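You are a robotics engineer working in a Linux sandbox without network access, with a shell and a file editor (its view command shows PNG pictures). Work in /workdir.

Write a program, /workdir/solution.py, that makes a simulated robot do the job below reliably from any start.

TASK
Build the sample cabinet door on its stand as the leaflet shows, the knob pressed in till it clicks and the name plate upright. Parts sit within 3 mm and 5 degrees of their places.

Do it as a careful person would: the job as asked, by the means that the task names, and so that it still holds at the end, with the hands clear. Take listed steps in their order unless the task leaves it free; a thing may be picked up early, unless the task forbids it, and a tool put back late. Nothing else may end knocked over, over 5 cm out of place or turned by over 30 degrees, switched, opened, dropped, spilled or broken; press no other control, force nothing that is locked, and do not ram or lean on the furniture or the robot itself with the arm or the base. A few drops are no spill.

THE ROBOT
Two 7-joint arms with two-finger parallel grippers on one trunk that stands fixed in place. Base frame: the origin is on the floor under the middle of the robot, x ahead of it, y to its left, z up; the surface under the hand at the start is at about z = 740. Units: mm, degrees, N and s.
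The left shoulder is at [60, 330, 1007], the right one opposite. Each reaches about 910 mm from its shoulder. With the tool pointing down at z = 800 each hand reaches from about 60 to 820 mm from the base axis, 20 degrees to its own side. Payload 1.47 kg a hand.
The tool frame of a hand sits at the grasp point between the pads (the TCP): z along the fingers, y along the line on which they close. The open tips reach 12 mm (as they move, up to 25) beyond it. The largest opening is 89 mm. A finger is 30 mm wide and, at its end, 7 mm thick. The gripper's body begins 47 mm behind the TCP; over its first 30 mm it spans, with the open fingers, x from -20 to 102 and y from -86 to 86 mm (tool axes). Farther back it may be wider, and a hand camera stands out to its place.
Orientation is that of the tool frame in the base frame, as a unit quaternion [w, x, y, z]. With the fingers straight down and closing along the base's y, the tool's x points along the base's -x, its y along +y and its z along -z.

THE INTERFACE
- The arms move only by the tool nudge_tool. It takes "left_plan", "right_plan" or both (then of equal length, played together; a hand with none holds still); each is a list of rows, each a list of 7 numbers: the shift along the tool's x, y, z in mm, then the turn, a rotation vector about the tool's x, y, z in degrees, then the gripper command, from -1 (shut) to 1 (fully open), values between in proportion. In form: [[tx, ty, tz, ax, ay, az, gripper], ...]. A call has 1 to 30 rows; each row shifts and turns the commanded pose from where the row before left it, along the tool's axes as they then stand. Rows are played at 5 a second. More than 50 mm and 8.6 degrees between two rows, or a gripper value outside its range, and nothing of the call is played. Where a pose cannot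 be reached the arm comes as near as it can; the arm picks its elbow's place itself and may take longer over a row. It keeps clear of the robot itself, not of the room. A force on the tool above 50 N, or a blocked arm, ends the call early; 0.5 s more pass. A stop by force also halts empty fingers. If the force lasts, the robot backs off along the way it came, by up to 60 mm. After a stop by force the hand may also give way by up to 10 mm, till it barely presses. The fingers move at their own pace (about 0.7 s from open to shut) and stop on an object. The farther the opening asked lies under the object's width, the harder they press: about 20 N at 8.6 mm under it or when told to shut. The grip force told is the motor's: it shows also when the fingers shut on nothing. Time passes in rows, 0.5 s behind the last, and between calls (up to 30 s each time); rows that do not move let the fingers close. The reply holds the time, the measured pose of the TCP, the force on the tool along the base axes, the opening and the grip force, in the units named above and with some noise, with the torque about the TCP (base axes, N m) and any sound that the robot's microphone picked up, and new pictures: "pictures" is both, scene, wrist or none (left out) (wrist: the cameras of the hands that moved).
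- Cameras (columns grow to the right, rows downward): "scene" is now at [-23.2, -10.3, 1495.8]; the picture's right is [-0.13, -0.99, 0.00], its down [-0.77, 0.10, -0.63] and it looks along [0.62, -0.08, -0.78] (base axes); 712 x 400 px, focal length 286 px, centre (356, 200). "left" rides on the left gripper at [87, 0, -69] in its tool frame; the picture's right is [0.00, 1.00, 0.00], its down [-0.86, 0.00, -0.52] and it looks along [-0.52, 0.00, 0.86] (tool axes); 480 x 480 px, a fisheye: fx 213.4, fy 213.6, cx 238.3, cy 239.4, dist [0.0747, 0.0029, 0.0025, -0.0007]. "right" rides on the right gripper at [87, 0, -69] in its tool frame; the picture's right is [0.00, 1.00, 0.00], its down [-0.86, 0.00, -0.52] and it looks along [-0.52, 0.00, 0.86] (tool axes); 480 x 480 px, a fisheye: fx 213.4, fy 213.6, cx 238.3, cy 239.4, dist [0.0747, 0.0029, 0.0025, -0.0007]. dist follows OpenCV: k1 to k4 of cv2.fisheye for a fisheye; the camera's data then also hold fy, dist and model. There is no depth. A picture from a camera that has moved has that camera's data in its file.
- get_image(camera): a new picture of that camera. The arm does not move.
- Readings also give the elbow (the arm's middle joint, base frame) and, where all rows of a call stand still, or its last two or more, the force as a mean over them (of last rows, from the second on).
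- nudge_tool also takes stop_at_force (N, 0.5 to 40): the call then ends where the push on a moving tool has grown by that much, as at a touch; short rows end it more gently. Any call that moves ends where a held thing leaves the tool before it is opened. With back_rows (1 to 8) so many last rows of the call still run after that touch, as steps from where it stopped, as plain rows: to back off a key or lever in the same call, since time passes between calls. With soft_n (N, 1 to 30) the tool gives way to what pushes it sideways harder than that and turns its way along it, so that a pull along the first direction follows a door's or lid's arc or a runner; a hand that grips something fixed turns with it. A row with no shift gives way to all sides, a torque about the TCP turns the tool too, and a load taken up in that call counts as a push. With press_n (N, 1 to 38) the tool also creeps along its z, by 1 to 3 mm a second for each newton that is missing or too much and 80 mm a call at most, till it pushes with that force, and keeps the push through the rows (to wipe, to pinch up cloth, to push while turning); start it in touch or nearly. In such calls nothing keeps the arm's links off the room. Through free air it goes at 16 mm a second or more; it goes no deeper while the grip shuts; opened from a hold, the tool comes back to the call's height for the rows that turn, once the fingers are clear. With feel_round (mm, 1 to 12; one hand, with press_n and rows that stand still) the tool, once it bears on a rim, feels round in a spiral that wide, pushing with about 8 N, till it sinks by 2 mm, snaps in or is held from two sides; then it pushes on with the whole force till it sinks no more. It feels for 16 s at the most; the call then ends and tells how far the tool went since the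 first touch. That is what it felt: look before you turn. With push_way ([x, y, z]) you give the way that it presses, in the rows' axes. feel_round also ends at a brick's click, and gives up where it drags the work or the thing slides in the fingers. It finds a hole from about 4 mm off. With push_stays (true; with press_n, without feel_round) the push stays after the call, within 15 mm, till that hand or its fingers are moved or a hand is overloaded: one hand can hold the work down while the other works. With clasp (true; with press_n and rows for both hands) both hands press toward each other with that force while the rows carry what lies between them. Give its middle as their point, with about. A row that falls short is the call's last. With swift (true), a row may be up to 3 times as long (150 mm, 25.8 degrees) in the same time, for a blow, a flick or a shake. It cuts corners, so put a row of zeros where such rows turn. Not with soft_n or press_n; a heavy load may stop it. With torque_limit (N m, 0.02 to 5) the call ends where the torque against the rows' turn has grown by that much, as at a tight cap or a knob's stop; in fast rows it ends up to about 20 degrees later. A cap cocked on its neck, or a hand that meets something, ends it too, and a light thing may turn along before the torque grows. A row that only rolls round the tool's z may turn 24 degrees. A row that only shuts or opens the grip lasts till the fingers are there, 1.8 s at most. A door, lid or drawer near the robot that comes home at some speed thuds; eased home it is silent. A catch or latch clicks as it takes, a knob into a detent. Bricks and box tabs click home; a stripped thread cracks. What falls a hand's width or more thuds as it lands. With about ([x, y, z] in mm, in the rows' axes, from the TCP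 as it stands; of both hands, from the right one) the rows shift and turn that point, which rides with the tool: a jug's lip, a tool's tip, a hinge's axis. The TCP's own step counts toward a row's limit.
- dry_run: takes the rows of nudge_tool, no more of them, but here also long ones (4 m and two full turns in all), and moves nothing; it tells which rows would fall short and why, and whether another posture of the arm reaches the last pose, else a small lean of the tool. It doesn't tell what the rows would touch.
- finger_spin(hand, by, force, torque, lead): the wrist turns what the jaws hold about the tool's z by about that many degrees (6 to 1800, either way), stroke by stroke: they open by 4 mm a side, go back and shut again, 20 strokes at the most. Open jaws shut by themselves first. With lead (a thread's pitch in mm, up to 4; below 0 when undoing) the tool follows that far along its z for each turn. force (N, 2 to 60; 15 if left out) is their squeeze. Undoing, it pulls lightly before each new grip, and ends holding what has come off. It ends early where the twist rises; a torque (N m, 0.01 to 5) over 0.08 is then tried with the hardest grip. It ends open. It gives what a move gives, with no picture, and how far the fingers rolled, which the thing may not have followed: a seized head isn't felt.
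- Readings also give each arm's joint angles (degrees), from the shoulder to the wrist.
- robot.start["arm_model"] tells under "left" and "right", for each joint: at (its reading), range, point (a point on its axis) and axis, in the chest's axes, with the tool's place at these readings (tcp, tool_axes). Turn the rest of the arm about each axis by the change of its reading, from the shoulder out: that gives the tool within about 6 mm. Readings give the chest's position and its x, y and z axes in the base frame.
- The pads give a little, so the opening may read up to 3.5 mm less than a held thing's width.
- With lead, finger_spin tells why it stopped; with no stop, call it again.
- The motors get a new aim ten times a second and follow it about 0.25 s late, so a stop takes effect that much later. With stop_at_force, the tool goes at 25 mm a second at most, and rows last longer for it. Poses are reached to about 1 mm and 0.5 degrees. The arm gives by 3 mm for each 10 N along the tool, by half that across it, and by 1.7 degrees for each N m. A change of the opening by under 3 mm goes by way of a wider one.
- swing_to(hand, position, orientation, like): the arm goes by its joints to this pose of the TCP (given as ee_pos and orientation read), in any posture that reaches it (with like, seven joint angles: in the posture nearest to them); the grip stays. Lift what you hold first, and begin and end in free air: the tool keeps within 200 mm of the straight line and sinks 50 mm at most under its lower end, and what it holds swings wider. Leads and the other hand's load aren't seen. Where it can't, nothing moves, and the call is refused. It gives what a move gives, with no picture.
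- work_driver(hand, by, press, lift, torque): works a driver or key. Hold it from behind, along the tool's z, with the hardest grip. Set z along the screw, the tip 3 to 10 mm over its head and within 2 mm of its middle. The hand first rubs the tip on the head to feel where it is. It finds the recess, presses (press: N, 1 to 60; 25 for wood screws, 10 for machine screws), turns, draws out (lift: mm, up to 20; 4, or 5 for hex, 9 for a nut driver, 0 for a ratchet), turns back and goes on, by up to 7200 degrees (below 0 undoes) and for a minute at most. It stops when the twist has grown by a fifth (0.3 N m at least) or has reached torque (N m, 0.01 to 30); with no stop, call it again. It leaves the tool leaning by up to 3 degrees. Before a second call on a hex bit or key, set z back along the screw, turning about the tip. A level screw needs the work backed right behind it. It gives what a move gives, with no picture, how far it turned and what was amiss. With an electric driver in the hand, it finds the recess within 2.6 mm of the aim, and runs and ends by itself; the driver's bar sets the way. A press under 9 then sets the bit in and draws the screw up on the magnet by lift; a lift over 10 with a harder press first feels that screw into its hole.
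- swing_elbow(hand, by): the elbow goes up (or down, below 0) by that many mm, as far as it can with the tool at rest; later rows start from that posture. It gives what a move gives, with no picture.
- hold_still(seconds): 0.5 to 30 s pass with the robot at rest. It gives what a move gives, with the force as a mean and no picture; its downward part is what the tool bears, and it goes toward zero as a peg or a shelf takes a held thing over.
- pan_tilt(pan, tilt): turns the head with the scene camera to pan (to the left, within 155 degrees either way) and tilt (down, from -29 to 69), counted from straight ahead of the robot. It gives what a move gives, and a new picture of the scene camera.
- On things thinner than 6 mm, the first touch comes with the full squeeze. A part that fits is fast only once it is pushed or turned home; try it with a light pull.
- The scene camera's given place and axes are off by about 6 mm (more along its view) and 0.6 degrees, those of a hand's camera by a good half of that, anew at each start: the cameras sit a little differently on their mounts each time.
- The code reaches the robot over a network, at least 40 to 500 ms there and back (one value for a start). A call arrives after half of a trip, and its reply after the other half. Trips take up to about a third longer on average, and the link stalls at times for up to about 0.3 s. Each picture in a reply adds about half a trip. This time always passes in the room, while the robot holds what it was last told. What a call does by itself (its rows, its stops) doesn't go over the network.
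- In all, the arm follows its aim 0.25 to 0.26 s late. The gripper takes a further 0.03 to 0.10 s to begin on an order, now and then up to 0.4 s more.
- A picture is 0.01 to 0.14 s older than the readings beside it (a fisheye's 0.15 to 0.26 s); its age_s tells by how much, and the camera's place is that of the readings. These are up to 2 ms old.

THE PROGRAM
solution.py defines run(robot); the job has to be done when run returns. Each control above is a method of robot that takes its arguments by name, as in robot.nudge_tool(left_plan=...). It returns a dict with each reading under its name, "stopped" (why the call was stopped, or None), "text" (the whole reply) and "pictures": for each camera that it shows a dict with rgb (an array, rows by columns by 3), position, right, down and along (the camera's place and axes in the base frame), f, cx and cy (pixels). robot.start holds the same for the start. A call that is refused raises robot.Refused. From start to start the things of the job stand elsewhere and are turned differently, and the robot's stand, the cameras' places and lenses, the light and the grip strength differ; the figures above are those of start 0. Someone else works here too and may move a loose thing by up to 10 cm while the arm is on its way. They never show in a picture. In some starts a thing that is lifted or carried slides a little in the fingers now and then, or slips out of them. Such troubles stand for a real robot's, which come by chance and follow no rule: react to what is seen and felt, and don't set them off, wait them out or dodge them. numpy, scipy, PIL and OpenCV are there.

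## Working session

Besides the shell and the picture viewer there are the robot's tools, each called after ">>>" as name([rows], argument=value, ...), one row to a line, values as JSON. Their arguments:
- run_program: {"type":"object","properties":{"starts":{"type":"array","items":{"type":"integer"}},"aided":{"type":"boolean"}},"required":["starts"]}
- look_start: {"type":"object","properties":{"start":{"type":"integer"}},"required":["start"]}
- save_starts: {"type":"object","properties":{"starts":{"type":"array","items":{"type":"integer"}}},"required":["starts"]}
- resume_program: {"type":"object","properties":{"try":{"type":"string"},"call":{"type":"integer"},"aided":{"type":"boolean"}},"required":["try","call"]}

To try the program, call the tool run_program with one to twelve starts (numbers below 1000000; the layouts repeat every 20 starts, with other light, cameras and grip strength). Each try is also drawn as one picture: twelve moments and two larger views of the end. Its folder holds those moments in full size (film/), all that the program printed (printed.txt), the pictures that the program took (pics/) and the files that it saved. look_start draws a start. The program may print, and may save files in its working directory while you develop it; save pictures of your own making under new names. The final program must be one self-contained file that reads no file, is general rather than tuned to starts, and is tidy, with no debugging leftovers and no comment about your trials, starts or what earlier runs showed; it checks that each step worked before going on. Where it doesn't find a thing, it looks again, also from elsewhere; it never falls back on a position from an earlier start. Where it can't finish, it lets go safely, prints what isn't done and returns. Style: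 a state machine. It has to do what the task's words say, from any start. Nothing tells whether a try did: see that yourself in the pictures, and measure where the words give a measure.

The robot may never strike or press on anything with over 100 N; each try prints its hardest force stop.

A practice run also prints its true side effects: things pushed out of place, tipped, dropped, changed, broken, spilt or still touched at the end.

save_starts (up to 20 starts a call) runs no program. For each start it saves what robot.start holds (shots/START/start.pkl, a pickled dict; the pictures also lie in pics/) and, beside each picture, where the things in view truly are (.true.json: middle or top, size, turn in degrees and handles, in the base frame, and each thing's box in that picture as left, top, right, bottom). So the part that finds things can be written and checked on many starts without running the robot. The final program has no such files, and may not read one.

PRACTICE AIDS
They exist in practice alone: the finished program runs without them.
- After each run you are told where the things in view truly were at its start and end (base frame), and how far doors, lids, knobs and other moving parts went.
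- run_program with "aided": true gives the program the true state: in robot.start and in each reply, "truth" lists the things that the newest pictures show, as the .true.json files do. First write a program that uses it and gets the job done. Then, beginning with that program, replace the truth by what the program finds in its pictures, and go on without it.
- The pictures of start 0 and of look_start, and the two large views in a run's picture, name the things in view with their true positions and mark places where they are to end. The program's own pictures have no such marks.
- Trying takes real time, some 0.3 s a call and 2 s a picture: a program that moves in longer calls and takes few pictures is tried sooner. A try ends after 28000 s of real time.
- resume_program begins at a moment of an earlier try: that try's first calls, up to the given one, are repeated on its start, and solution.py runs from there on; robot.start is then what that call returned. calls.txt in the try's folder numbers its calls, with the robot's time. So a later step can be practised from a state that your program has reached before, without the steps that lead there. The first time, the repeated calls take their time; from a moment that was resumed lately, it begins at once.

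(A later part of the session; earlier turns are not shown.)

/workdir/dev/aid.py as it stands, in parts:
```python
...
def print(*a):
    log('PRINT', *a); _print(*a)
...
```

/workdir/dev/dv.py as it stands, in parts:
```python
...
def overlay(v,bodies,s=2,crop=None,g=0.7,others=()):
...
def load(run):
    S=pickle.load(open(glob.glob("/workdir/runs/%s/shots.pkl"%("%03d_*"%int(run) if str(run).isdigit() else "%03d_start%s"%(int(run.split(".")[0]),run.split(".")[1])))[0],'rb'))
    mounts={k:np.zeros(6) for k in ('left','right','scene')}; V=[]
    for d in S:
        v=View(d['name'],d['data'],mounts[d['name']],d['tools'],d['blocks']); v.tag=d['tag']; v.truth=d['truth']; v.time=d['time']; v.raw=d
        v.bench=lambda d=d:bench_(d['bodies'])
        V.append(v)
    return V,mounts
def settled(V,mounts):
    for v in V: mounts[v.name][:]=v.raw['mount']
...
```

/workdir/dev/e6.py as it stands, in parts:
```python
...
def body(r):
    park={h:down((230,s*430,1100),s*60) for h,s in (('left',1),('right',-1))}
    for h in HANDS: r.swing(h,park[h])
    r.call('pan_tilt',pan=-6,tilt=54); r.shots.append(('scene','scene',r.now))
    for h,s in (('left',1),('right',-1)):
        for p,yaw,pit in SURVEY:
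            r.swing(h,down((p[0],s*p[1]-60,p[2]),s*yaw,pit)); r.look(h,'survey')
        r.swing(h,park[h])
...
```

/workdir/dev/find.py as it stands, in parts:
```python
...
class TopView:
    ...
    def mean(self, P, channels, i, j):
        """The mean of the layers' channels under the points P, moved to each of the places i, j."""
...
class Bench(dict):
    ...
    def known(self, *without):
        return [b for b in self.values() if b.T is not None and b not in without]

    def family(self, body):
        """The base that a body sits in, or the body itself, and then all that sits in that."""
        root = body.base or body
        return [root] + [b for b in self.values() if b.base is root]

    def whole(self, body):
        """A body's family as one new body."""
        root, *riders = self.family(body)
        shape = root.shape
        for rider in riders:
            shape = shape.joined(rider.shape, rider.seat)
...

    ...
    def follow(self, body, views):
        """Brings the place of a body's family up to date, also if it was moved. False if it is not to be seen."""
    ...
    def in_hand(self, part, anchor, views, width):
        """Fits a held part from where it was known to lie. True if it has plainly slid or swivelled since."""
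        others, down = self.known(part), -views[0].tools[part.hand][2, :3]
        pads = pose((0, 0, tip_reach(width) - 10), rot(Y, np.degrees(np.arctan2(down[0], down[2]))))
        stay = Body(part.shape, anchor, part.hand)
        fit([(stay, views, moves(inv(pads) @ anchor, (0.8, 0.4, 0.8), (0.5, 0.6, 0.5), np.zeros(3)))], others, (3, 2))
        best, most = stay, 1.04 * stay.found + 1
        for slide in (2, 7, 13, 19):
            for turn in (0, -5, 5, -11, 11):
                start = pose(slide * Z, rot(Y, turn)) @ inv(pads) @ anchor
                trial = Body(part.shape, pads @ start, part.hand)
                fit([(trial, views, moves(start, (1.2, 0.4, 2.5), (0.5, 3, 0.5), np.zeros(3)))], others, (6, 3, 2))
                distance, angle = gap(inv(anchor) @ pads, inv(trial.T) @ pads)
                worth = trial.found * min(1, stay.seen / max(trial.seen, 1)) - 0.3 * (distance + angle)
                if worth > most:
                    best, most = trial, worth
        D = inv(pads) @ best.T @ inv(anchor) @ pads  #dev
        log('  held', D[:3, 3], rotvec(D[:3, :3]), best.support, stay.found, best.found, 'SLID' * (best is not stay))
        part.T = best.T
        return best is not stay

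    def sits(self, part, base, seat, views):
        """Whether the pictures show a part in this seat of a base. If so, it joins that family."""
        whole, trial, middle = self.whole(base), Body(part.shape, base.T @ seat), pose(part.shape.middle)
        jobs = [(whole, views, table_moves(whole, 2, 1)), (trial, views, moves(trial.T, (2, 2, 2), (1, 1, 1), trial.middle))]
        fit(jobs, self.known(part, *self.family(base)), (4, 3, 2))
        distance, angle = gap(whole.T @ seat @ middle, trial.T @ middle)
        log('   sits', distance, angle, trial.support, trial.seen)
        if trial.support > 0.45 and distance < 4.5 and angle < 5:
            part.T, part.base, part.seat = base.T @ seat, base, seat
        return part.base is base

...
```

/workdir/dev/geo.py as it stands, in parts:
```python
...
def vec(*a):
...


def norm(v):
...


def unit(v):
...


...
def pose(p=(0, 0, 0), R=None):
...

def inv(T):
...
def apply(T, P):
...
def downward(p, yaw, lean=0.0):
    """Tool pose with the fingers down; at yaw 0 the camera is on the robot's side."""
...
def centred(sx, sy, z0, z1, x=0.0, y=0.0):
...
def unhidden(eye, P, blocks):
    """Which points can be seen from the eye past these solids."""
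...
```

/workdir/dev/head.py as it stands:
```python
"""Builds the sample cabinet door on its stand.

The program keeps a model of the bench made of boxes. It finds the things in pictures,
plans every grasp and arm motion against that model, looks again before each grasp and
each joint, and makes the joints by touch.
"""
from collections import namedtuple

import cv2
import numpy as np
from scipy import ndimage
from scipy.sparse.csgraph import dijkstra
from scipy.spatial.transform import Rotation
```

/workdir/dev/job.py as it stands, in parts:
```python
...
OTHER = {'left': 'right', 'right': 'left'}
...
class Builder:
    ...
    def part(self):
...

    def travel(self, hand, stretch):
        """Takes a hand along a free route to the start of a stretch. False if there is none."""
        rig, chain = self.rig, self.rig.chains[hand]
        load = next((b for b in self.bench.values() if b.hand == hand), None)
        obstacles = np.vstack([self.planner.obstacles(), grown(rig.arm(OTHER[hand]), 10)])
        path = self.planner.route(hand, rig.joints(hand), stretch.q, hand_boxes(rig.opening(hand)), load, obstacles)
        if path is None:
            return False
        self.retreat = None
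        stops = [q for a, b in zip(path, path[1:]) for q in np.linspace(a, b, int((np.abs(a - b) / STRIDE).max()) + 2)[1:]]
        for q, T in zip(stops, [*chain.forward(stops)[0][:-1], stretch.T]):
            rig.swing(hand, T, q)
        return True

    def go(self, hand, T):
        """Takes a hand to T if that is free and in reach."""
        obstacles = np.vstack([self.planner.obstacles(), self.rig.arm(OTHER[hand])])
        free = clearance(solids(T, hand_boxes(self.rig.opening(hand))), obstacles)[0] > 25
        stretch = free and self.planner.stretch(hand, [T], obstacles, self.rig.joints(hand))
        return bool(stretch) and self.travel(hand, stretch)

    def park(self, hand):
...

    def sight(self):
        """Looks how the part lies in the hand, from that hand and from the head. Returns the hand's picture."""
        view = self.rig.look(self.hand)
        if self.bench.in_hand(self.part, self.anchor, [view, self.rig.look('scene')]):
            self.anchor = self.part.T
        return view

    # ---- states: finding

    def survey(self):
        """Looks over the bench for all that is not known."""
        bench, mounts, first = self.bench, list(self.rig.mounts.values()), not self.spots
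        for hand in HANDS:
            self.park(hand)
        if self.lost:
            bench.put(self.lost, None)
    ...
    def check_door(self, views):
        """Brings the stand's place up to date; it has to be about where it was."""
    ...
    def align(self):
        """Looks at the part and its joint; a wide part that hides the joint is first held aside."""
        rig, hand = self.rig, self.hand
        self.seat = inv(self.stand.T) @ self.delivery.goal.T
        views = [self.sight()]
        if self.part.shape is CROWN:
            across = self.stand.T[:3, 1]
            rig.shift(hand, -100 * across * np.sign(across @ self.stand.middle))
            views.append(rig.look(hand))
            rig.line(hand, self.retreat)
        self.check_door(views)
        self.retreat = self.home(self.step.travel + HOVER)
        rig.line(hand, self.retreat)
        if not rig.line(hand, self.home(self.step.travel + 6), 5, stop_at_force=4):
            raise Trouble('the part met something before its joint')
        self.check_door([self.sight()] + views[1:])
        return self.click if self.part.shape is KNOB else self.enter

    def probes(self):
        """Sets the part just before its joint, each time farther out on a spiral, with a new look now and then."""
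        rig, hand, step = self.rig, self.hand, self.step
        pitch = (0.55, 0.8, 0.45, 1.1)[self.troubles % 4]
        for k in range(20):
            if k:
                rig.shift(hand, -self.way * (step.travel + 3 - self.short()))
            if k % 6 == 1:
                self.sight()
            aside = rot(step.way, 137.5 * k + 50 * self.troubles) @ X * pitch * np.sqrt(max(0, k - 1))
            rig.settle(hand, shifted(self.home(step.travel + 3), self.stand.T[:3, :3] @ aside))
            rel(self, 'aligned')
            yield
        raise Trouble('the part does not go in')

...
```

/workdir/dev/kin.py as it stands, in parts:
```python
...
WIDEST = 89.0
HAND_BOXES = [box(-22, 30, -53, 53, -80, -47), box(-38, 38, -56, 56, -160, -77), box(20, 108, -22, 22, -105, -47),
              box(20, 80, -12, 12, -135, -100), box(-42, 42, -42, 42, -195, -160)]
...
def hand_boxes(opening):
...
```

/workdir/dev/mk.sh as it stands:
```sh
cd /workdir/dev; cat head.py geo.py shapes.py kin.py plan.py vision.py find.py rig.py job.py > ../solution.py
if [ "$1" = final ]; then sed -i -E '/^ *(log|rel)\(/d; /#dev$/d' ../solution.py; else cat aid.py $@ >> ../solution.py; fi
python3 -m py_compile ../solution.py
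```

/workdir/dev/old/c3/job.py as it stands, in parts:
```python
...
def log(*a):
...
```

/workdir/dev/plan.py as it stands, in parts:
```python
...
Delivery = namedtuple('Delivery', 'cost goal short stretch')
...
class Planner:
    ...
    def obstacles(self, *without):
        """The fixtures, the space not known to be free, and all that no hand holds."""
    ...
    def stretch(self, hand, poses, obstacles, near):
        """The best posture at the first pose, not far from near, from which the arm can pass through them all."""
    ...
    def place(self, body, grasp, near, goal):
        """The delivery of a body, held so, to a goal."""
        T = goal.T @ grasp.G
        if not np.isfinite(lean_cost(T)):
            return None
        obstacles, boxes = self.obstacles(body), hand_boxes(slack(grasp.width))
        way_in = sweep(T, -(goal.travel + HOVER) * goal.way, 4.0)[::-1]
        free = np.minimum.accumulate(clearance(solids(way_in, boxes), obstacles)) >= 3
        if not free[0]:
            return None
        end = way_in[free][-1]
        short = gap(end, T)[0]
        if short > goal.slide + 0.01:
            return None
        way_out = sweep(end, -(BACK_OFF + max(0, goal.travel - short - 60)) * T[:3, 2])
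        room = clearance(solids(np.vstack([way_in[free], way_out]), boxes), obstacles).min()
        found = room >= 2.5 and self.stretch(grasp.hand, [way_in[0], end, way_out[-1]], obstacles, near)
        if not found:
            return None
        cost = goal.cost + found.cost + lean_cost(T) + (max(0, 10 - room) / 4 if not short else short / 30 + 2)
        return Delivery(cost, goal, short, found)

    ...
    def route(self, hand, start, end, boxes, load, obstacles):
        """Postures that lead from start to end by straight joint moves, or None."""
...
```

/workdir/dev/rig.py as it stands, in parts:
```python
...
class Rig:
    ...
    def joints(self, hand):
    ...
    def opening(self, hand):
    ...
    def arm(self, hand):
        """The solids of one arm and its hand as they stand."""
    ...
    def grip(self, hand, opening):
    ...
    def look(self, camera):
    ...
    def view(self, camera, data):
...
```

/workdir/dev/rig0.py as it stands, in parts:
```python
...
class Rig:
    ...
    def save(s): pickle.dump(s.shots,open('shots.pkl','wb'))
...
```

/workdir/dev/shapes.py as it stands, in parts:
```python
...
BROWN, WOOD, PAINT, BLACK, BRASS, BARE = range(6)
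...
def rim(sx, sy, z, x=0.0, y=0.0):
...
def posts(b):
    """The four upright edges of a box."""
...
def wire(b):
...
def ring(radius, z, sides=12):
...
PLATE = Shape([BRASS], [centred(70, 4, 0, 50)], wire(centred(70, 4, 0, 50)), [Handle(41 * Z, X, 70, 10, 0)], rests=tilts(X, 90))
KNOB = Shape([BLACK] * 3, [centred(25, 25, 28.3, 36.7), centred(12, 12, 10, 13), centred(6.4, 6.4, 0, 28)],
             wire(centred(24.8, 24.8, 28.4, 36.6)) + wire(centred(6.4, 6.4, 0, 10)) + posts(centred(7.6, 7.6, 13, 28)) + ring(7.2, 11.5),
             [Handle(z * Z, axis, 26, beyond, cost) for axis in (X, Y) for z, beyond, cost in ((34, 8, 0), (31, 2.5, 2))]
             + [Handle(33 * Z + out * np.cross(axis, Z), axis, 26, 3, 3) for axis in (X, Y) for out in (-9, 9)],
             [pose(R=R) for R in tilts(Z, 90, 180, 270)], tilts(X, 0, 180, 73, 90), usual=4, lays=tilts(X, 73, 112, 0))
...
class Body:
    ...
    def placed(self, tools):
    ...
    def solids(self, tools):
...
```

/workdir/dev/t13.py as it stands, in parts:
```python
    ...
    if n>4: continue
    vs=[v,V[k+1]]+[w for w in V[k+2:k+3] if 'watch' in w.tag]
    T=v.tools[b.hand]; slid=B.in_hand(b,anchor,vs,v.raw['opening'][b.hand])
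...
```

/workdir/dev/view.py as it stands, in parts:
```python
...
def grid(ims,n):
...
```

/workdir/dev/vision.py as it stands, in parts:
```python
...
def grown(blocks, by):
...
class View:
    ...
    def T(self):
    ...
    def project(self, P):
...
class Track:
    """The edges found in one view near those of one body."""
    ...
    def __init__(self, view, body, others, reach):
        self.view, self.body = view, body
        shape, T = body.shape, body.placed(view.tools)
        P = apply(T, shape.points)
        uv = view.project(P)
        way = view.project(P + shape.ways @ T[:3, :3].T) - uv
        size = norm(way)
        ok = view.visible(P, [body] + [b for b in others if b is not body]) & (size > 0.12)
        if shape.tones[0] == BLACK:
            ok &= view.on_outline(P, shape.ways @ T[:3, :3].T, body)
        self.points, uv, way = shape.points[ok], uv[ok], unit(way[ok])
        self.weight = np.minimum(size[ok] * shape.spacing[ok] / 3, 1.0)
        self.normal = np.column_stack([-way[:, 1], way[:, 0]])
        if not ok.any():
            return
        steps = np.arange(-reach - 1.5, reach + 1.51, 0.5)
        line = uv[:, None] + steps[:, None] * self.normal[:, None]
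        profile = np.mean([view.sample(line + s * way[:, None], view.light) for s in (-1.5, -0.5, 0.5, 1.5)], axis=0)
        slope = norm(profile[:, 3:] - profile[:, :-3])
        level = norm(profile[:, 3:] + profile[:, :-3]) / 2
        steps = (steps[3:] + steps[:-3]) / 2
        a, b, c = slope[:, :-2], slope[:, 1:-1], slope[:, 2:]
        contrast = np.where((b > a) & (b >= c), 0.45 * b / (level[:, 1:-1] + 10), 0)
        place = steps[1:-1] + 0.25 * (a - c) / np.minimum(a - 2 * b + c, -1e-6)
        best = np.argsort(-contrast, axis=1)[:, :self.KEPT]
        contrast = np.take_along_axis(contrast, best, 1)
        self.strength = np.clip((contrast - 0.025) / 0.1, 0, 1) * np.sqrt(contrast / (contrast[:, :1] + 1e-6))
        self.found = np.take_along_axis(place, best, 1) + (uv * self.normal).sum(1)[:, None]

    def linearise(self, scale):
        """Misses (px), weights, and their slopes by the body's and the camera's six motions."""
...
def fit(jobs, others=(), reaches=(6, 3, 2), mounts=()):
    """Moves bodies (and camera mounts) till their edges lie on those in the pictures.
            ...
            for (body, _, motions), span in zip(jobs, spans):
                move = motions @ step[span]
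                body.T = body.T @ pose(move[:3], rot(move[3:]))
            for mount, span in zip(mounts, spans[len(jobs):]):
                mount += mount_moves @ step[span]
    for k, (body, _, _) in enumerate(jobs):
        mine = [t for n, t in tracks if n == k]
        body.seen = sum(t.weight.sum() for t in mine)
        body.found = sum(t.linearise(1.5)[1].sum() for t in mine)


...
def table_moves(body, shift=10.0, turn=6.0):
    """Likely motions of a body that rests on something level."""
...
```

View /workdir/v.png

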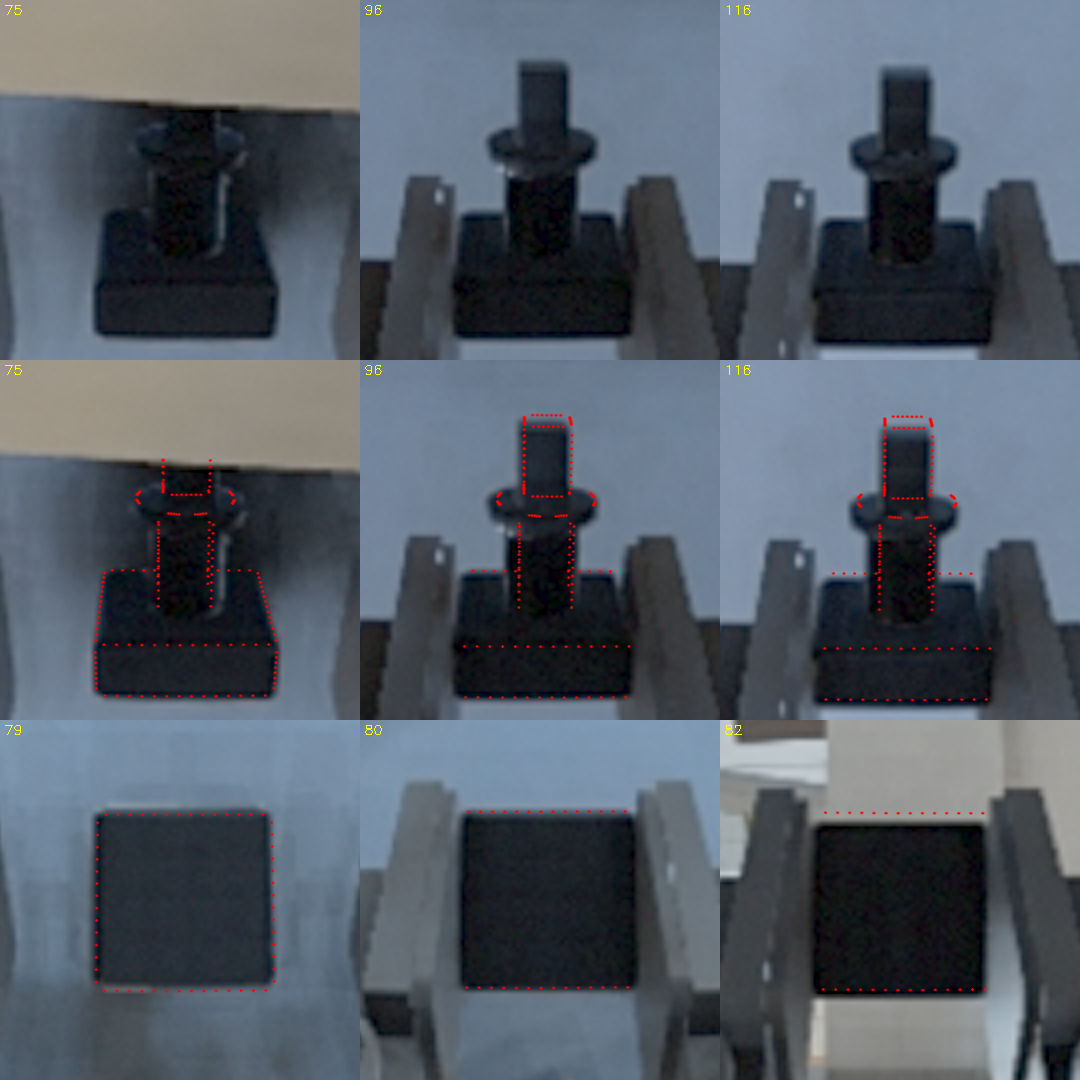

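```bash
cd /workdir/dev; python3 - <<'E'
def sub(f,a,b,n=1):
    s=open(f).read(); assert s.count(a)>=1,(f,a); open(f,'w').write(s.replace(a,b) if n==0 else s.replace(a,b,n))
sub('shapes.py',"wire(centred(24.8, 24.8, 28.4, 36.6)) + wire(centred(6.4, 6.4, 0, 10)) + posts(centred(7.6, 7.6, 13, 28)) + ring(7.2, 11.5),",
 "wire(centred(24.8, 24.8, 28.4, 36.6)) + rim(6.4, 6.4, 0.6) + posts(centred(6.4, 6.4, 0.6, 10)) + ring(7.4, 10.8)\n             + [(a, (a[0], a[1], 28)) for a, _ in ring(4.5, 12, 4)],")
sub('shapes.py',"[centred(25, 25, 28.3, 36.7), centred(12, 12, 10, 13), centred(6.4, 6.4, 0, 28)]","[centred(25, 25, 28.3, 36.7), centred(11, 11, 10, 11.6), centred(6.4, 6.4, 0.5, 28)]")
sub('vision.py',"        body.found = sum(t.linearise(1.5)[1].sum() for t in mine)","        body.found = sum(t.linearise(max(1.5, 1.1 * t.zoom))[1].sum() for t in mine)")
sub('vision.py',"        if not ok.any():\n            return\n","        if not ok.any():\n            return\n        self.zoom = view.focal[0] / norm(P[ok] - view.T[:3, 3]).mean()\n")
sub('find.py',"        for slide in (2, 7, 13, 19):","        for slide in (2, 7, 13, 19) if part.shape is not KNOB else (0, 3, 7) if len(views) > 2 else ():")
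E
(python3 t14.py 23.32 23.34 23.20 23.26 20.5 20.23 19 > /tmp/a.txt 2>&1; python3 t13.py 20.5 20.23 19 >> /tmp/a.txt 2>&1  ) &  python3 t13.py 23.34 23.20 23.26 23.32 > /tmp/b.txt 2>&1; wait; cat /tmp/a.txt /tmp/b.txt | sed 's/\[ */[/g; s/  */ /g'
```

```text
23.32 X#13 True e0.7 t180/180; #70 0.68 e0.7; X#79 True e0.2 t180/180; X#88 True e0.4 t180/180; X#97 True e0.4 t180/180; #99 0.69 e1.0; #100 0.43 e1.2; #103 0.76 e1.0; #104 0.44 e1.4; #107 0.76 e0.9; #108 0.53 e1.3; #111 0.81 e1.1; #112 0.31 e2.8; #115 0.75 e0.7; #116 0.40 e1.3; #119 0.73 e1.1; 
23.34 X#13 True e1.0 t73/73; #74 0.50 e1.2; #75 0.41 e1.3; #78 0.53 e1.3; #79 0.41 e1.9; #82 0.56 e1.2; #83 0.42 e1.5; #86 0.53 e1.3; #87 0.43 e1.1; #90 0.51 e1.2; #91 0.39 e1.5; #94 0.55 e1.4; #95 0.46 e1.1; X#112 True e0.9 t73/73; #114 0.64 e1.1; #115 0.51 e1.0; 
23.20 X#39 True e1.7 t0/0; #78 0.85 e1.1; #79 0.74 e1.0; 
23.26 #71 0.55 e1.4; 
20.5 X#70 True e1.7 t0/0; #72 0.79 e1.0; #73 0.80 e1.2; 
20.23 X#82 True e0.7 t0/0; #85 0.72 e0.9; 
19 X#58 True e0.3 t0/0; #61 0.82 e1.3; 

 20.5 plain s: #15 [-0.6 -0.3] ; #17s [1. 0.4] ; #19 [0.7 -0.1] ; 
 20.5 drilled: #24 [0.1 -0.2] ; #26 [-0.5 -0.1] ; #28 [0.3 0.1] ; #30 [0.1 0.3] ; 
 20.5 lower r: #35 [-2.2 0.5] t0/0; #37 [-2.3 -0. ] t0/1; #39 [-2.4 -0.1] t0/0; 
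 20.5 panel: #44 [-1.4 -0.3] t0/0; #46 [-1.3 -0.5] t0/0; #48 [-1.6 -1.1] t0/0; 
 20.5 upper r: #53 [-2.1 -0.7] t180/180; #55 [-2. -1.2] t179/180; #57 [-1.5 -1. ] t179/179; 
 20.5 crown: #62 [-0.5 0.5] t0/0; #64 [-1.1 0.4] t0/0; #67 [-1.4 -0. ] t0/0; 
 20.5 knob: #74 [0.7 -0.4] t0/0; #76 [1. -0.3] t90/90; #78 [1.2 -0. ] t90/90; 
 20.5 name pl: #83 [0. -0.] t0/1; 
 20.23 plain s: #15 [-0.1 -0.6] ; #17 [0.1 -1. ] ; #19 [-0. -0.2] ; 
 20.23 drilled: #24 [-0.8 -0.4] ; #26 [-0.6 0.2] ; #28 [-0.5 0.5] ; #30 [-1.2 0.2] ; 
 20.23 lower r: #47 [-1. -0.1] t0/0; #49 [-1.6 -0.8] t0/0; #51 [-1. 0.] t0/0; 
 20.23 panel: #56 [-1.1 0.2] t0/0; #58 [0. -0.1] t0/0; #60 [-0.3 -0.3] t0/0; 
 20.23 upper r: #65 [-0.9 0.5] t180/180; #67 [-1.4 -0.1] t180/180; #69 [-1.2 -0.3] t180/180; 
 20.23 crown: #74 [-0.3 0.9] t0/0; #76 [-0.7 1.1] t0/0; #79 [-0.9 0.3] t1/0; 
 20.23 knob: #86 [0.3 -1. ] t0/0; #88 [-0.2 0. ] t89/90; #90 [0.4 -1. ] t89/90; #92 [-0.8 -1. ] t89/90; 
 20.23 name pl: #97 [-0. -0.4] t0/0; #99 [0.3 -0.2] t0/0; #101s [0.2 1.3] t0/3; 
 23.34 plain s: #17 [0.2 -0.1] ; #19 [-0.9 -0.4] ; #21 [-0.4 0.1] ; 
 23.34 drilled: #26 [-0.1 0.4] ; #28 [-1.1 0.3] ; #30 [-0.8 0.4] ; 
 23.34 lower r: #35s [0.4 -1.8] t1/1; #37 [0.4 -0.8] t1/0; #39 [0. -0.4] t1/0; 
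 23.34 panel: #44 [0.5 0.1] t0/0; #46 [0.3 -0.4] t0/0; #48 [0.5 -0.3] t0/0; 
 23.34 upper r: #53s [-0.1 0.5] t179/179; #55 [-0.6 -0. ] t179/179; #57 [-0.6 -0.4] t178/178; 
 23.34 crown: #62 [0.5 1.2] t0/0; #64s [0.2 0.9] t0/0; #67 [0.1 0.6] t1/0; #69 [0.3 0.3] t1/0; 
 23.34 knob: #96 [0.6 -0.8] t73/74; #98 [1.2 -1.6] t86/90; #100 [0.9 -1.7] t87/91; #102 [0. -2.3] t86/90; 
 23.34 knob: #116 [0.1 -1.1] t73/74; #118 [1.4 -12. ] t75/90; #120 [1.9 -11.5] t75/90; #122 [1.9 -11.7] t74/90; 
 23.20 plain s: #15 [-0.3 -0.1] ; #17 [0.2 0.8] ; #19 [0.2 0.8] ; 
 23.20 drilled: #24 [0.7 0.6] ; #26 [-0.2 0.9] ; #28 [-0.6 0.4] ; 
 23.20 lower r: #43 [-0.1 -0.2] t0/0; #45 [-0.2 -0.3] t0/0; #47 [-0.8 0.2] t0/0; 
 23.20 panel: #52 [0.1 -0.6] t0/0; #54 [1.2 -3.4] t2/2; #56s [-0.1 -1. ] t0/0; 
 23.20 upper r: #61 [-0.7 0.1] t180/180; #63 [-0.6 -2.7] t180/179; #65s [-0.3 -0. ] t179/180; 
 23.20 crown: #70 [-0.2 1.2] t0/0; #72 [-0.5 0.3] t0/1; #75 [0.3 0.7] t1/0; 
 23.20 knob: #80 [0.9 0.3] t0/0; #82 [0.9 -2.4] t88/90; #84 [0.9 -2.8] t88/90; #86 [0.4 -2.4] t88/90; 
 23.20 name pl: #91 [-1.7 -0.3] t0/0; #93s [-1. -0.5] t0/1; #95 [-1.7 0.3] t2/0; 
 23.26 plain s: 
 23.26 drilled: 
 23.26 lower r: 
 23.26 panel: 
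 23.26 upper r: #53 [-0.6 -0.7] t180/180; #55 [-0.4 -1.1] t180/180; #57 [-1. -0.4] t180/180; 
 23.26 crown: #62s [0. 0.1] t0/0; #64 [0.1 -0.2] t0/1; #67 [0.3 -0.6] t0/0; 
 23.26 knob: #72 [-1.7 0.1] t0/0; #74 [-1.7 1.3] t90/90; #76 [-1.9 1.4] t89/89; #78 [-1.5 1.3] t90/91; 
 23.26 name pl: #83 [-1.4 0.6] t1/1; #85 [-1.2 -0. ] t1/0; #87 [0.6 -0.3] t1/1; #89 [-1.3 -0.1] t0/1; 
 23.32 plain s: #17 [-0.3 0.6] ; #19s [-0.2 0.3] ; #21 [-1.2 0.1] ; 
 23.32 drilled: #26 [-1.3 -0.3] ; #28 [-0.8 0.5] ; #30 [-0.6 -0.3] ; 
 23.32 lower r: #35 [-0. -0.] t0/1; #37 [0.3 -0.5] t0/1; #39 [0. 0.] t1/0; 
 23.32 panel: #44 [0.3 0.5] t0/0; #46 [-0.2 0.5] t0/0; #48 [0.8 1. ] t0/0; 
 23.32 upper r: #53 [-0. 0.1] t180/180; #55 [-0.2 0.1] t180/180; #57 [-0.1 0.6] t180/179; 
 23.32 crown: #62 [0.8 0.6] t0/0; #64 [0.5 1. ] t0/1; #67 [0.9 1.1] t0/0; 
```

```bash
cd /workdir/dev; cat > kw.py <<'E'
from dv import *
ims=[]; name=os.environ.get('P','knob'); W=int(os.environ.get('W',90)); s=int(os.environ.get('S',4))
for a in sys.argv[1:]:
    run,k=a.split(':'); V,m=load(run); settled(V,m); v=V[int(k)]; B=v.bench(); b=B[name]
    if not b.hand: B.follow(b,[v]); b=B.last
    t=Track(v,b,B.known(B[name]),2); miss,w,_,_=t.linearise(max(1.5,1.1*t.zoom))
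    im=overlay(v,[],s,None,0.55); uv=(v.project(apply(b.placed(v.tools),t.points))+.5)*s-.5
    for p,x in zip(uv,w/t.weight): cv2.circle(im,tuple(int(round(c)) for c in p),1,(int(255*(1-x)),int(255*x),0),-1)
    c=uv.mean(0)/s; x0,y0=[int(np.clip(c[i]-W/2,0,v.image.shape[1-i]-W))*s for i in (0,1)]
    ims.append(im[y0:y0+W*s,x0:x0+W*s]); print(a,w.sum()/t.weight.sum(),np.median(t.strength.max(1)))
save('/workdir/v.png',grid(ims,3))
E
python3 kw.py 23.32:100 23.32:112 23.34:75
```

```text
23.32:100 0.44251666181934934 0.47703564
23.32:112 0.3283580098497033 0.32458112
23.34:75 0.4203887184187686 0.2395753
```

View /workdir/v.png

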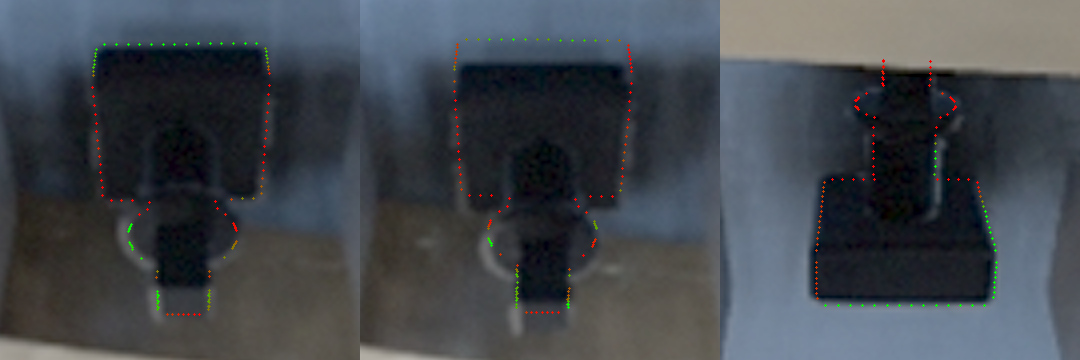

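```bash
cd /workdir/dev; python3 - <<'E'
def sub(f,a,b,n=1):
    s=open(f).read(); assert s.count(a)>=1,(f,a); open(f,'w').write(s.replace(a,b) if n==0 else s.replace(a,b,n))
sub('vision.py',"        if shape.tones[0] == BLACK:\n","        dark = shape.tones[0] == BLACK\n        if dark:\n")
sub('vision.py',"(level[:, 1:-1] + 10), 0)","(level[:, 1:-1] + (0.6 if dark else 10)), 0)")
sub('find.py',"        for slide in (2, 7, 13, 19) if part.shape is not KNOB else (0, 3, 7) if len(views) > 2 else ():\n            for turn in (0, -5, 5, -11, 11):",
  "        for slide in (2, 7, 13, 19) if part.shape is not KNOB or len(views) > 2 else ():\n            for turn in (0, -5, 5, -11, 11, -18, 18):")
sub('kin.py',"HAND_BOXES =","CAMERA = vec(87, 0, -69)\nHAND_BOXES =")
sub('plan.py',"        return Delivery(cost, goal, short, found)","        blind = goal.travel and not unhidden(apply(end, CAMERA), apply(end @ inv(grasp.G), body.shape.middle)[None] - goal.travel * goal.way, obstacles)[0]\n        return Delivery(cost + 3 * blind, goal, short, found)")
E
python3 t14.py 23.32 23.34 23.20 23.26 20.5 20.23 19
```

```text
23.32 X#13 True e0.7 t180/180; #70 0.86 e0.8; X#79 True e0.5 t180/180; X#88 True e0.5 t180/180; X#97 True e0.4 t180/180; #99 0.86 e1.1; #100 0.80 e1.2; #103 0.87 e1.0; #104 0.84 e1.4; #107 0.88 e0.9; #108 0.81 e1.3; #111 0.89 e1.1; #112 0.69 e2.9; #115 0.86 e0.7; #116 0.79 e1.3; #119 0.87 e1.2; 
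23.34 X#13 True e1.0 t73/73; #74 0.65 e1.1; #75 0.60 e1.3; #78 0.67 e1.2; #79 0.62 e1.5; #82 0.68 e1.1; #83 0.64 e1.4; #86 0.69 e1.2; #87 0.60 e1.1; #90 0.68 e1.1; #91 0.57 e1.1; #94 0.67 e1.3; #95 0.62 e1.1; X#112 True e0.9 t73/73; #114 0.71 e1.0; #115 0.77 e0.9; 
23.20 X#39 True e1.7 t0/0; #78 0.85 e1.1; #79 0.74 e1.0; 
23.26 #71 0.61 e1.4; 
20.5 X#70 True e1.7 t0/0; #72 0.79 e1.0; #73 0.81 e1.2; 
20.23 X#82 True e0.7 t0/0; #85 0.72 e0.9; 
19 X#58 True e0.3 t0/0; #61 0.82 e1.3; 
```

```bash
cd /workdir/dev; python3 - <<'E'
def sub(f,a,b,n=1):
    s=open(f).read(); assert s.count(a)>=1,(f,a); open(f,'w').write(s.replace(a,b) if n==0 else s.replace(a,b,n))
sub('kin.py',"CAMERA = vec(87, 0, -69)\n","CAMERA, CAMERA_AXIS = vec(87, 0, -69), vec(-0.52, 0, 0.86)\n")
sub('job.py','''    def travel(self, hand, stretch):''','''    def around(self, hand):
        """All that a hand has to keep clear of: the bench, the other arm and its load."""
        other = OTHER[hand]
        loads = [b.solids({other: self.rig.tool(other)}) for b in self.bench.values() if b.hand == other]
        return np.vstack([self.planner.obstacles(), grown(self.rig.arm(other), 10), *loads])

    def travel(self, hand, stretch):''')
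sub('job.py','''        obstacles = np.vstack([self.planner.obstacles(), grown(rig.arm(OTHER[hand]), 10)])
        path = self.planner.route(hand, rig.joints(hand), stretch.q, hand_boxes(rig.opening(hand)), load, obstacles)
        if path is None:
            return False
        self.retreat = None
''','''        path = self.planner.route(hand, rig.joints(hand), stretch.q, hand_boxes(rig.opening(hand)), load, self.around(hand))
        if path is None:
            return False
        if hand == self.hand:
            self.retreat = None
''')
sub('job.py',"        obstacles = np.vstack([self.planner.obstacles(), self.rig.arm(OTHER[hand])])\n","        obstacles = self.around(hand)\n")
s=open('job.py').read()
a=s.index("    def sight(self)"); b=s.index("    # ---- states: finding")
s=s[:a]+'''    def side_view(self):
        """A picture of the held part and its joint from the other hand, as a list; empty if there is no room for it."""
        rig, other, tool = self.rig, OTHER[self.hand], self.rig.tool(self.hand)
        P, middle = apply(tool @ self.part.T, self.part.shape.points), apply(tool, self.part.middle)
        blocks, options = np.vstack([self.planner.obstacles(), rig.arm(self.hand)]), []
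        for yaw, lean, distance in product(range(0, 360, 20), (0, 20, 40), (190, 240, 300)):
            T = downward(middle, yaw, lean) @ pose(-CAMERA - distance * CAMERA_AXIS)
            eye = apply(T, CAMERA)
            options.append((unhidden(eye, P, blocks).mean() * (0.2 + abs(unit(middle - eye) @ tool[:3, 1])) / distance, T))
        options.sort(key=lambda option: -option[0])
        rig.grip(other, WIDEST)
        if not any(self.go(other, T) for worth, T in options if worth > 0.15 * options[0][0]):
            return []
        view = rig.look(other)
        self.park(other)
        self.bench.place_camera(view, self.stand)
        return [view]

    def sight(self, thorough=False):
        """Looks how the part lies in the hand, from that hand, the head and, if thorough, the side. Returns the hand's picture."""
        side = self.side_view() if thorough else []
        views = [self.rig.look(self.hand), self.rig.look('scene'), *side]
        if self.bench.in_hand(self.part, self.anchor, views, self.grasp.width):
            self.anchor = self.part.T
        return views[0]

'''+s[b:]
open('job.py','w').write(s)
sub('head.py',"from collections import namedtuple\n","from collections import namedtuple\nfrom itertools import product\n")
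sub('job.py',"        self.check_door([self.sight()] + views[1:])\n","        self.check_door([self.sight()] + views[1:])\n        self.sight(True)\n")
sub('job.py',"            if k % 6 == 1:\n                self.sight()","            if k % 6 == 2:\n                self.sight(True)")
sub('find.py',"    def sits(",'''    def place_camera(self, view, body):
        """Corrects the camera's place for this one picture by a body whose place is known."""
        whole, view.mount = self.whole(body), view.mount.copy()
        old = view.mount.copy()  #dev
        fit([(whole, [view], table_moves(whole, 0.1, 0.05))], self.known(*self.family(body)), (5, 3, 2), [view.mount])
        log('  side', view.mount - old, whole.support, whole.seen)

    def sits(''')
sub('t13.py',"vs=[v,V[k+1]]+[w for w in V[k+2:k+3] if 'watch' in w.tag]","vs=[v,V[k+1]]+[w for w in V[k-1:k] if 'side_view' in w.tag]\n    if len(vs)>2: B.place_camera(vs[2],B['stand'])")
sub('t13.py',"if n>4","if n>5")
E
sh mk.sh
```

```text
(no output)
```

>>> run_program(starts=[34,32,35,21], aided=true)

```text
start 34: the program ran to its end; ended at 1178 s after 705 calls; force stops 0; side effects: none; picture: runs/024_start34/film.png
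truly, at the start (base frame, mm): sample stand middle [566.0, -27.0, 756.0], turned -82.0 degrees; plain stile middle [659.0, 175.0, 854.0], turned -81.0 degrees; drilled stile middle [596.0, 232.0, 854.0], turned -81.0 degrees; door rail middle [361.0, -59.0, 759.0], turned -100.0 degrees; door rail middle [417.0, 16.0, 759.0], turned -89.0 degrees; door panel middle [629.0, -263.0, 814.0], turned -94.0 degrees; crown moulding middle [283.0, -109.0, 751.0], turned -89.0 degrees; name plate middle [554.0, -258.0, 773.0], turned -94.0 degrees; square knob middle [485.0, 180.0, 750.0], turned -169.0 degrees; stile holder middle [597.0, 199.0, 755.0], turned -81.0 degrees; slate strip middle [526.0, 337.0, 746.0], turned -87.0 degrees; panel holder middle [594.0, -261.0, 754.0], turned -94.0 degrees; amber strip middle [576.0, 337.0, 746.0], turned -94.0 degrees; pearl strip middle [626.0, 337.0, 746.0], turned -88.0 degrees; wick cup middle [566.0, -386.0, 769.0], turned -90.0 degrees; square stone tile middle [691.0, 337.0, 746.0], turned -96.0 degrees
truly, at the end (base frame, mm): sample stand middle [566.0, -27.0, 756.0], turned -82.0 degrees; plain stile middle [565.0, 50.0, 856.0], turned -82.0 degrees; drilled stile middle [586.0, -101.0, 856.0], turned -83.0 degrees; door rail middle [576.0, -25.0, 791.0], turned -82.0 degrees; door rail middle [576.0, -25.0, 943.0], turned -82.0 degrees; door panel middle [576.0, -26.0, 867.0], turned -82.0 degrees; crown moulding middle [576.0, -25.0, 964.0], turned -82.0 degrees; name plate middle [525.0, -33.0, 775.0], turned -82.0 degrees; square knob middle [570.0, -108.0, 917.0], turned 93.0 degrees
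upper rail: the left hand lost its load
upper rail: the left arm was stopped on its way
crown: the right hand lost its load
The door is built.

start 32: the program ran to its end; ended at 2446 s after 1711 calls; force stops 0; side effects: none; picture: runs/024_start32/film.png
truly, at the start (base frame, mm): sample stand middle [517.0, -122.0, 756.0], turned 97.0 degrees; plain stile middle [586.0, 60.0, 854.0], turned -89.0 degrees; drilled stile middle [532.0, 125.0, 854.0], turned -89.0 degrees; door rail middle [349.0, -259.0, 759.0], turned -55.0 degrees; door rail middle [368.0, -73.0, 759.0], turned -83.0 degrees; door panel middle [579.0, -359.0, 814.0], turned -98.0 degrees; crown moulding middle [251.0, -55.0, 751.0], turned 93.0 degrees; name plate middle [505.0, -349.0, 773.0], turned -98.0 degrees; square knob middle [687.0, 132.0, 758.0], turned -77.0 degrees; slate strip middle [476.0, 237.0, 746.0], turned -87.0 degrees; amber strip middle [526.0, 237.0, 746.0], turned -94.0 degrees; stile holder middle [528.0, 92.0, 755.0], turned -89.0 degrees; panel holder middle [544.0, -354.0, 754.0], turned -98.0 degrees; pearl strip middle [576.0, 237.0, 746.0], turned -88.0 degrees; black strip middle [491.0, 377.0, 746.0], turned -88.0 degrees; square stone tile middle [641.0, 237.0, 746.0], turned -96.0 degrees
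truly, at the end (base frame, mm): sample stand middle [517.0, -122.0, 756.0], turned 97.0 degrees; plain stile middle [517.0, -199.0, 856.0], turned 97.0 degrees; drilled stile middle [496.0, -48.0, 856.0], turned 97.0 degrees; door rail middle [506.0, -123.0, 791.0], turned -82.0 degrees; door rail middle [507.0, -123.0, 943.0], turned -82.0 degrees; door panel middle [506.0, -124.0, 867.0], turned -82.0 degrees; crown moulding middle [507.0, -123.0, 964.0], turned 98.0 degrees; name plate middle [558.0, -116.0, 775.0], turned 98.0 degrees; square knob middle [513.0, -40.0, 917.0], turned -79.0 degrees; wick cup middle [516.0, -486.0, 769.0], turned -90.0 degrees; black strip middle [491.0, 377.0, 746.0], turned -88.0 degrees
name plate: the part does not go in
name plate: the part does not go in
name plate: the part does not go in
name plate: the part does not go in
name plate: the part does not go in
name plate: the part does not go in
The door is built.

start 35: the program ran to its end; ended at 1169 s after 622 calls; force stops 0; side effects: none; picture: runs/024_start35/film.png
truly, at the start (base frame, mm): sample stand middle [616.0, -82.0, 756.0], turned 175.0 degrees; plain stile middle [698.0, 70.0, 854.0], turned -95.0 degrees; drilled stile middle [651.0, 141.0, 854.0], turned -95.0 degrees; door rail middle [416.0, -127.0, 759.0], turned -92.0 degrees; door rail middle [459.0, -61.0, 759.0], turned -86.0 degrees; door panel middle [593.0, -340.0, 814.0], turned -116.0 degrees; crown moulding middle [347.0, -184.0, 751.0], turned -82.0 degrees; name plate middle [526.0, -307.0, 773.0], turned -116.0 degrees; square knob middle [395.0, 55.0, 758.0], turned 125.0 degrees; slate strip middle [576.0, 237.0, 746.0], turned -87.0 degrees; stile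 holder middle [643.0, 108.0, 755.0], turned -95.0 degrees; amber strip middle [626.0, 237.0, 746.0], turned -94.0 degrees; pearl strip middle [676.0, 237.0, 746.0], turned -88.0 degrees; black strip middle [591.0, 377.0, 746.0], turned -88.0 degrees; square stone tile middle [741.0, 237.0, 746.0], turned -96.0 degrees; copper strip middle [651.0, 377.0, 746.0], turned -89.0 degrees
truly, at the end (base frame, mm): sample stand middle [616.0, -82.0, 756.0], turned 175.0 degrees; plain stile middle [691.0, -98.0, 856.0], turned 175.0 degrees; drilled stile middle [539.0, -85.0, 856.0], turned 174.0 degrees; door rail middle [616.0, -92.0, 791.0], turned 175.0 degrees; door rail middle [615.0, -92.0, 943.0], turned -5.0 degrees; door panel middle [614.0, -92.0, 867.0], turned 175.0 degrees; crown moulding middle [615.0, -92.0, 964.0], turned -5.0 degrees; name plate middle [620.0, -40.0, 775.0], turned 175.0 degrees; square knob middle [536.0, -68.0, 917.0], turned -6.0 degrees
crown: the part has been moved
The door is built.

start 21: the program ran to its end; ended at 1329 s after 667 calls; force stops 0; side effects: none; picture: runs/024_start21/film.png
truly, at the start (base frame, mm): sample stand middle [348.0, 147.0, 756.0], turned -98.0 degrees; plain stile middle [595.0, 36.0, 854.0], turned -102.0 degrees; drilled stile middle [556.0, 111.0, 854.0], turned -102.0 degrees; door rail middle [300.0, -314.0, 759.0], turned 0.0 degrees; door rail middle [390.0, -75.0, 759.0], turned -92.0 degrees; door panel middle [578.0, -307.0, 814.0], turned -108.0 degrees; crown moulding middle [295.0, -149.0, 751.0], turned -95.0 degrees; name plate middle [507.0, -284.0, 773.0], turned -108.0 degrees; square knob middle [512.0, -92.0, 758.0], turned 103.0 degrees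; panel holder middle [545.0, -296.0, 754.0], turned -108.0 degrees; slate strip middle [476.0, 237.0, 746.0], turned -87.0 degrees; amber strip middle [526.0, 237.0, 746.0], turned -94.0 degrees; black strip middle [491.0, 377.0, 746.0], turned -88.0 degrees; pearl strip middle [576.0, 237.0, 746.0], turned -88.0 degrees; copper strip middle [551.0, 377.0, 746.0], turned -89.0 degrees; stile holder middle [545.0, 80.0, 755.0], turned -102.0 degrees
truly, at the end (base frame, mm): sample stand middle [348.0, 147.0, 756.0], turned -98.0 degrees; plain stile middle [367.0, 221.0, 856.0], turned -98.0 degrees; drilled stile middle [347.0, 70.0, 856.0], turned -98.0 degrees; door rail middle [358.0, 146.0, 791.0], turned -98.0 degrees; door rail middle [358.0, 146.0, 943.0], turned -98.0 degrees; door panel middle [358.0, 145.0, 867.0], turned -98.0 degrees; crown moulding middle [357.0, 145.0, 964.0], turned -98.0 degrees; name plate middle [306.0, 153.0, 775.0], turned -98.0 degrees; square knob middle [330.0, 67.0, 917.0], turned 65.0 degrees; wick cup middle [516.0, -486.0, 769.0], turned -90.0 degrees; black strip middle [491.0, 377.0, 746.0], turned -88.0 degrees
lower rail: the stand or a holder is not to be seen
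The door is built.
```

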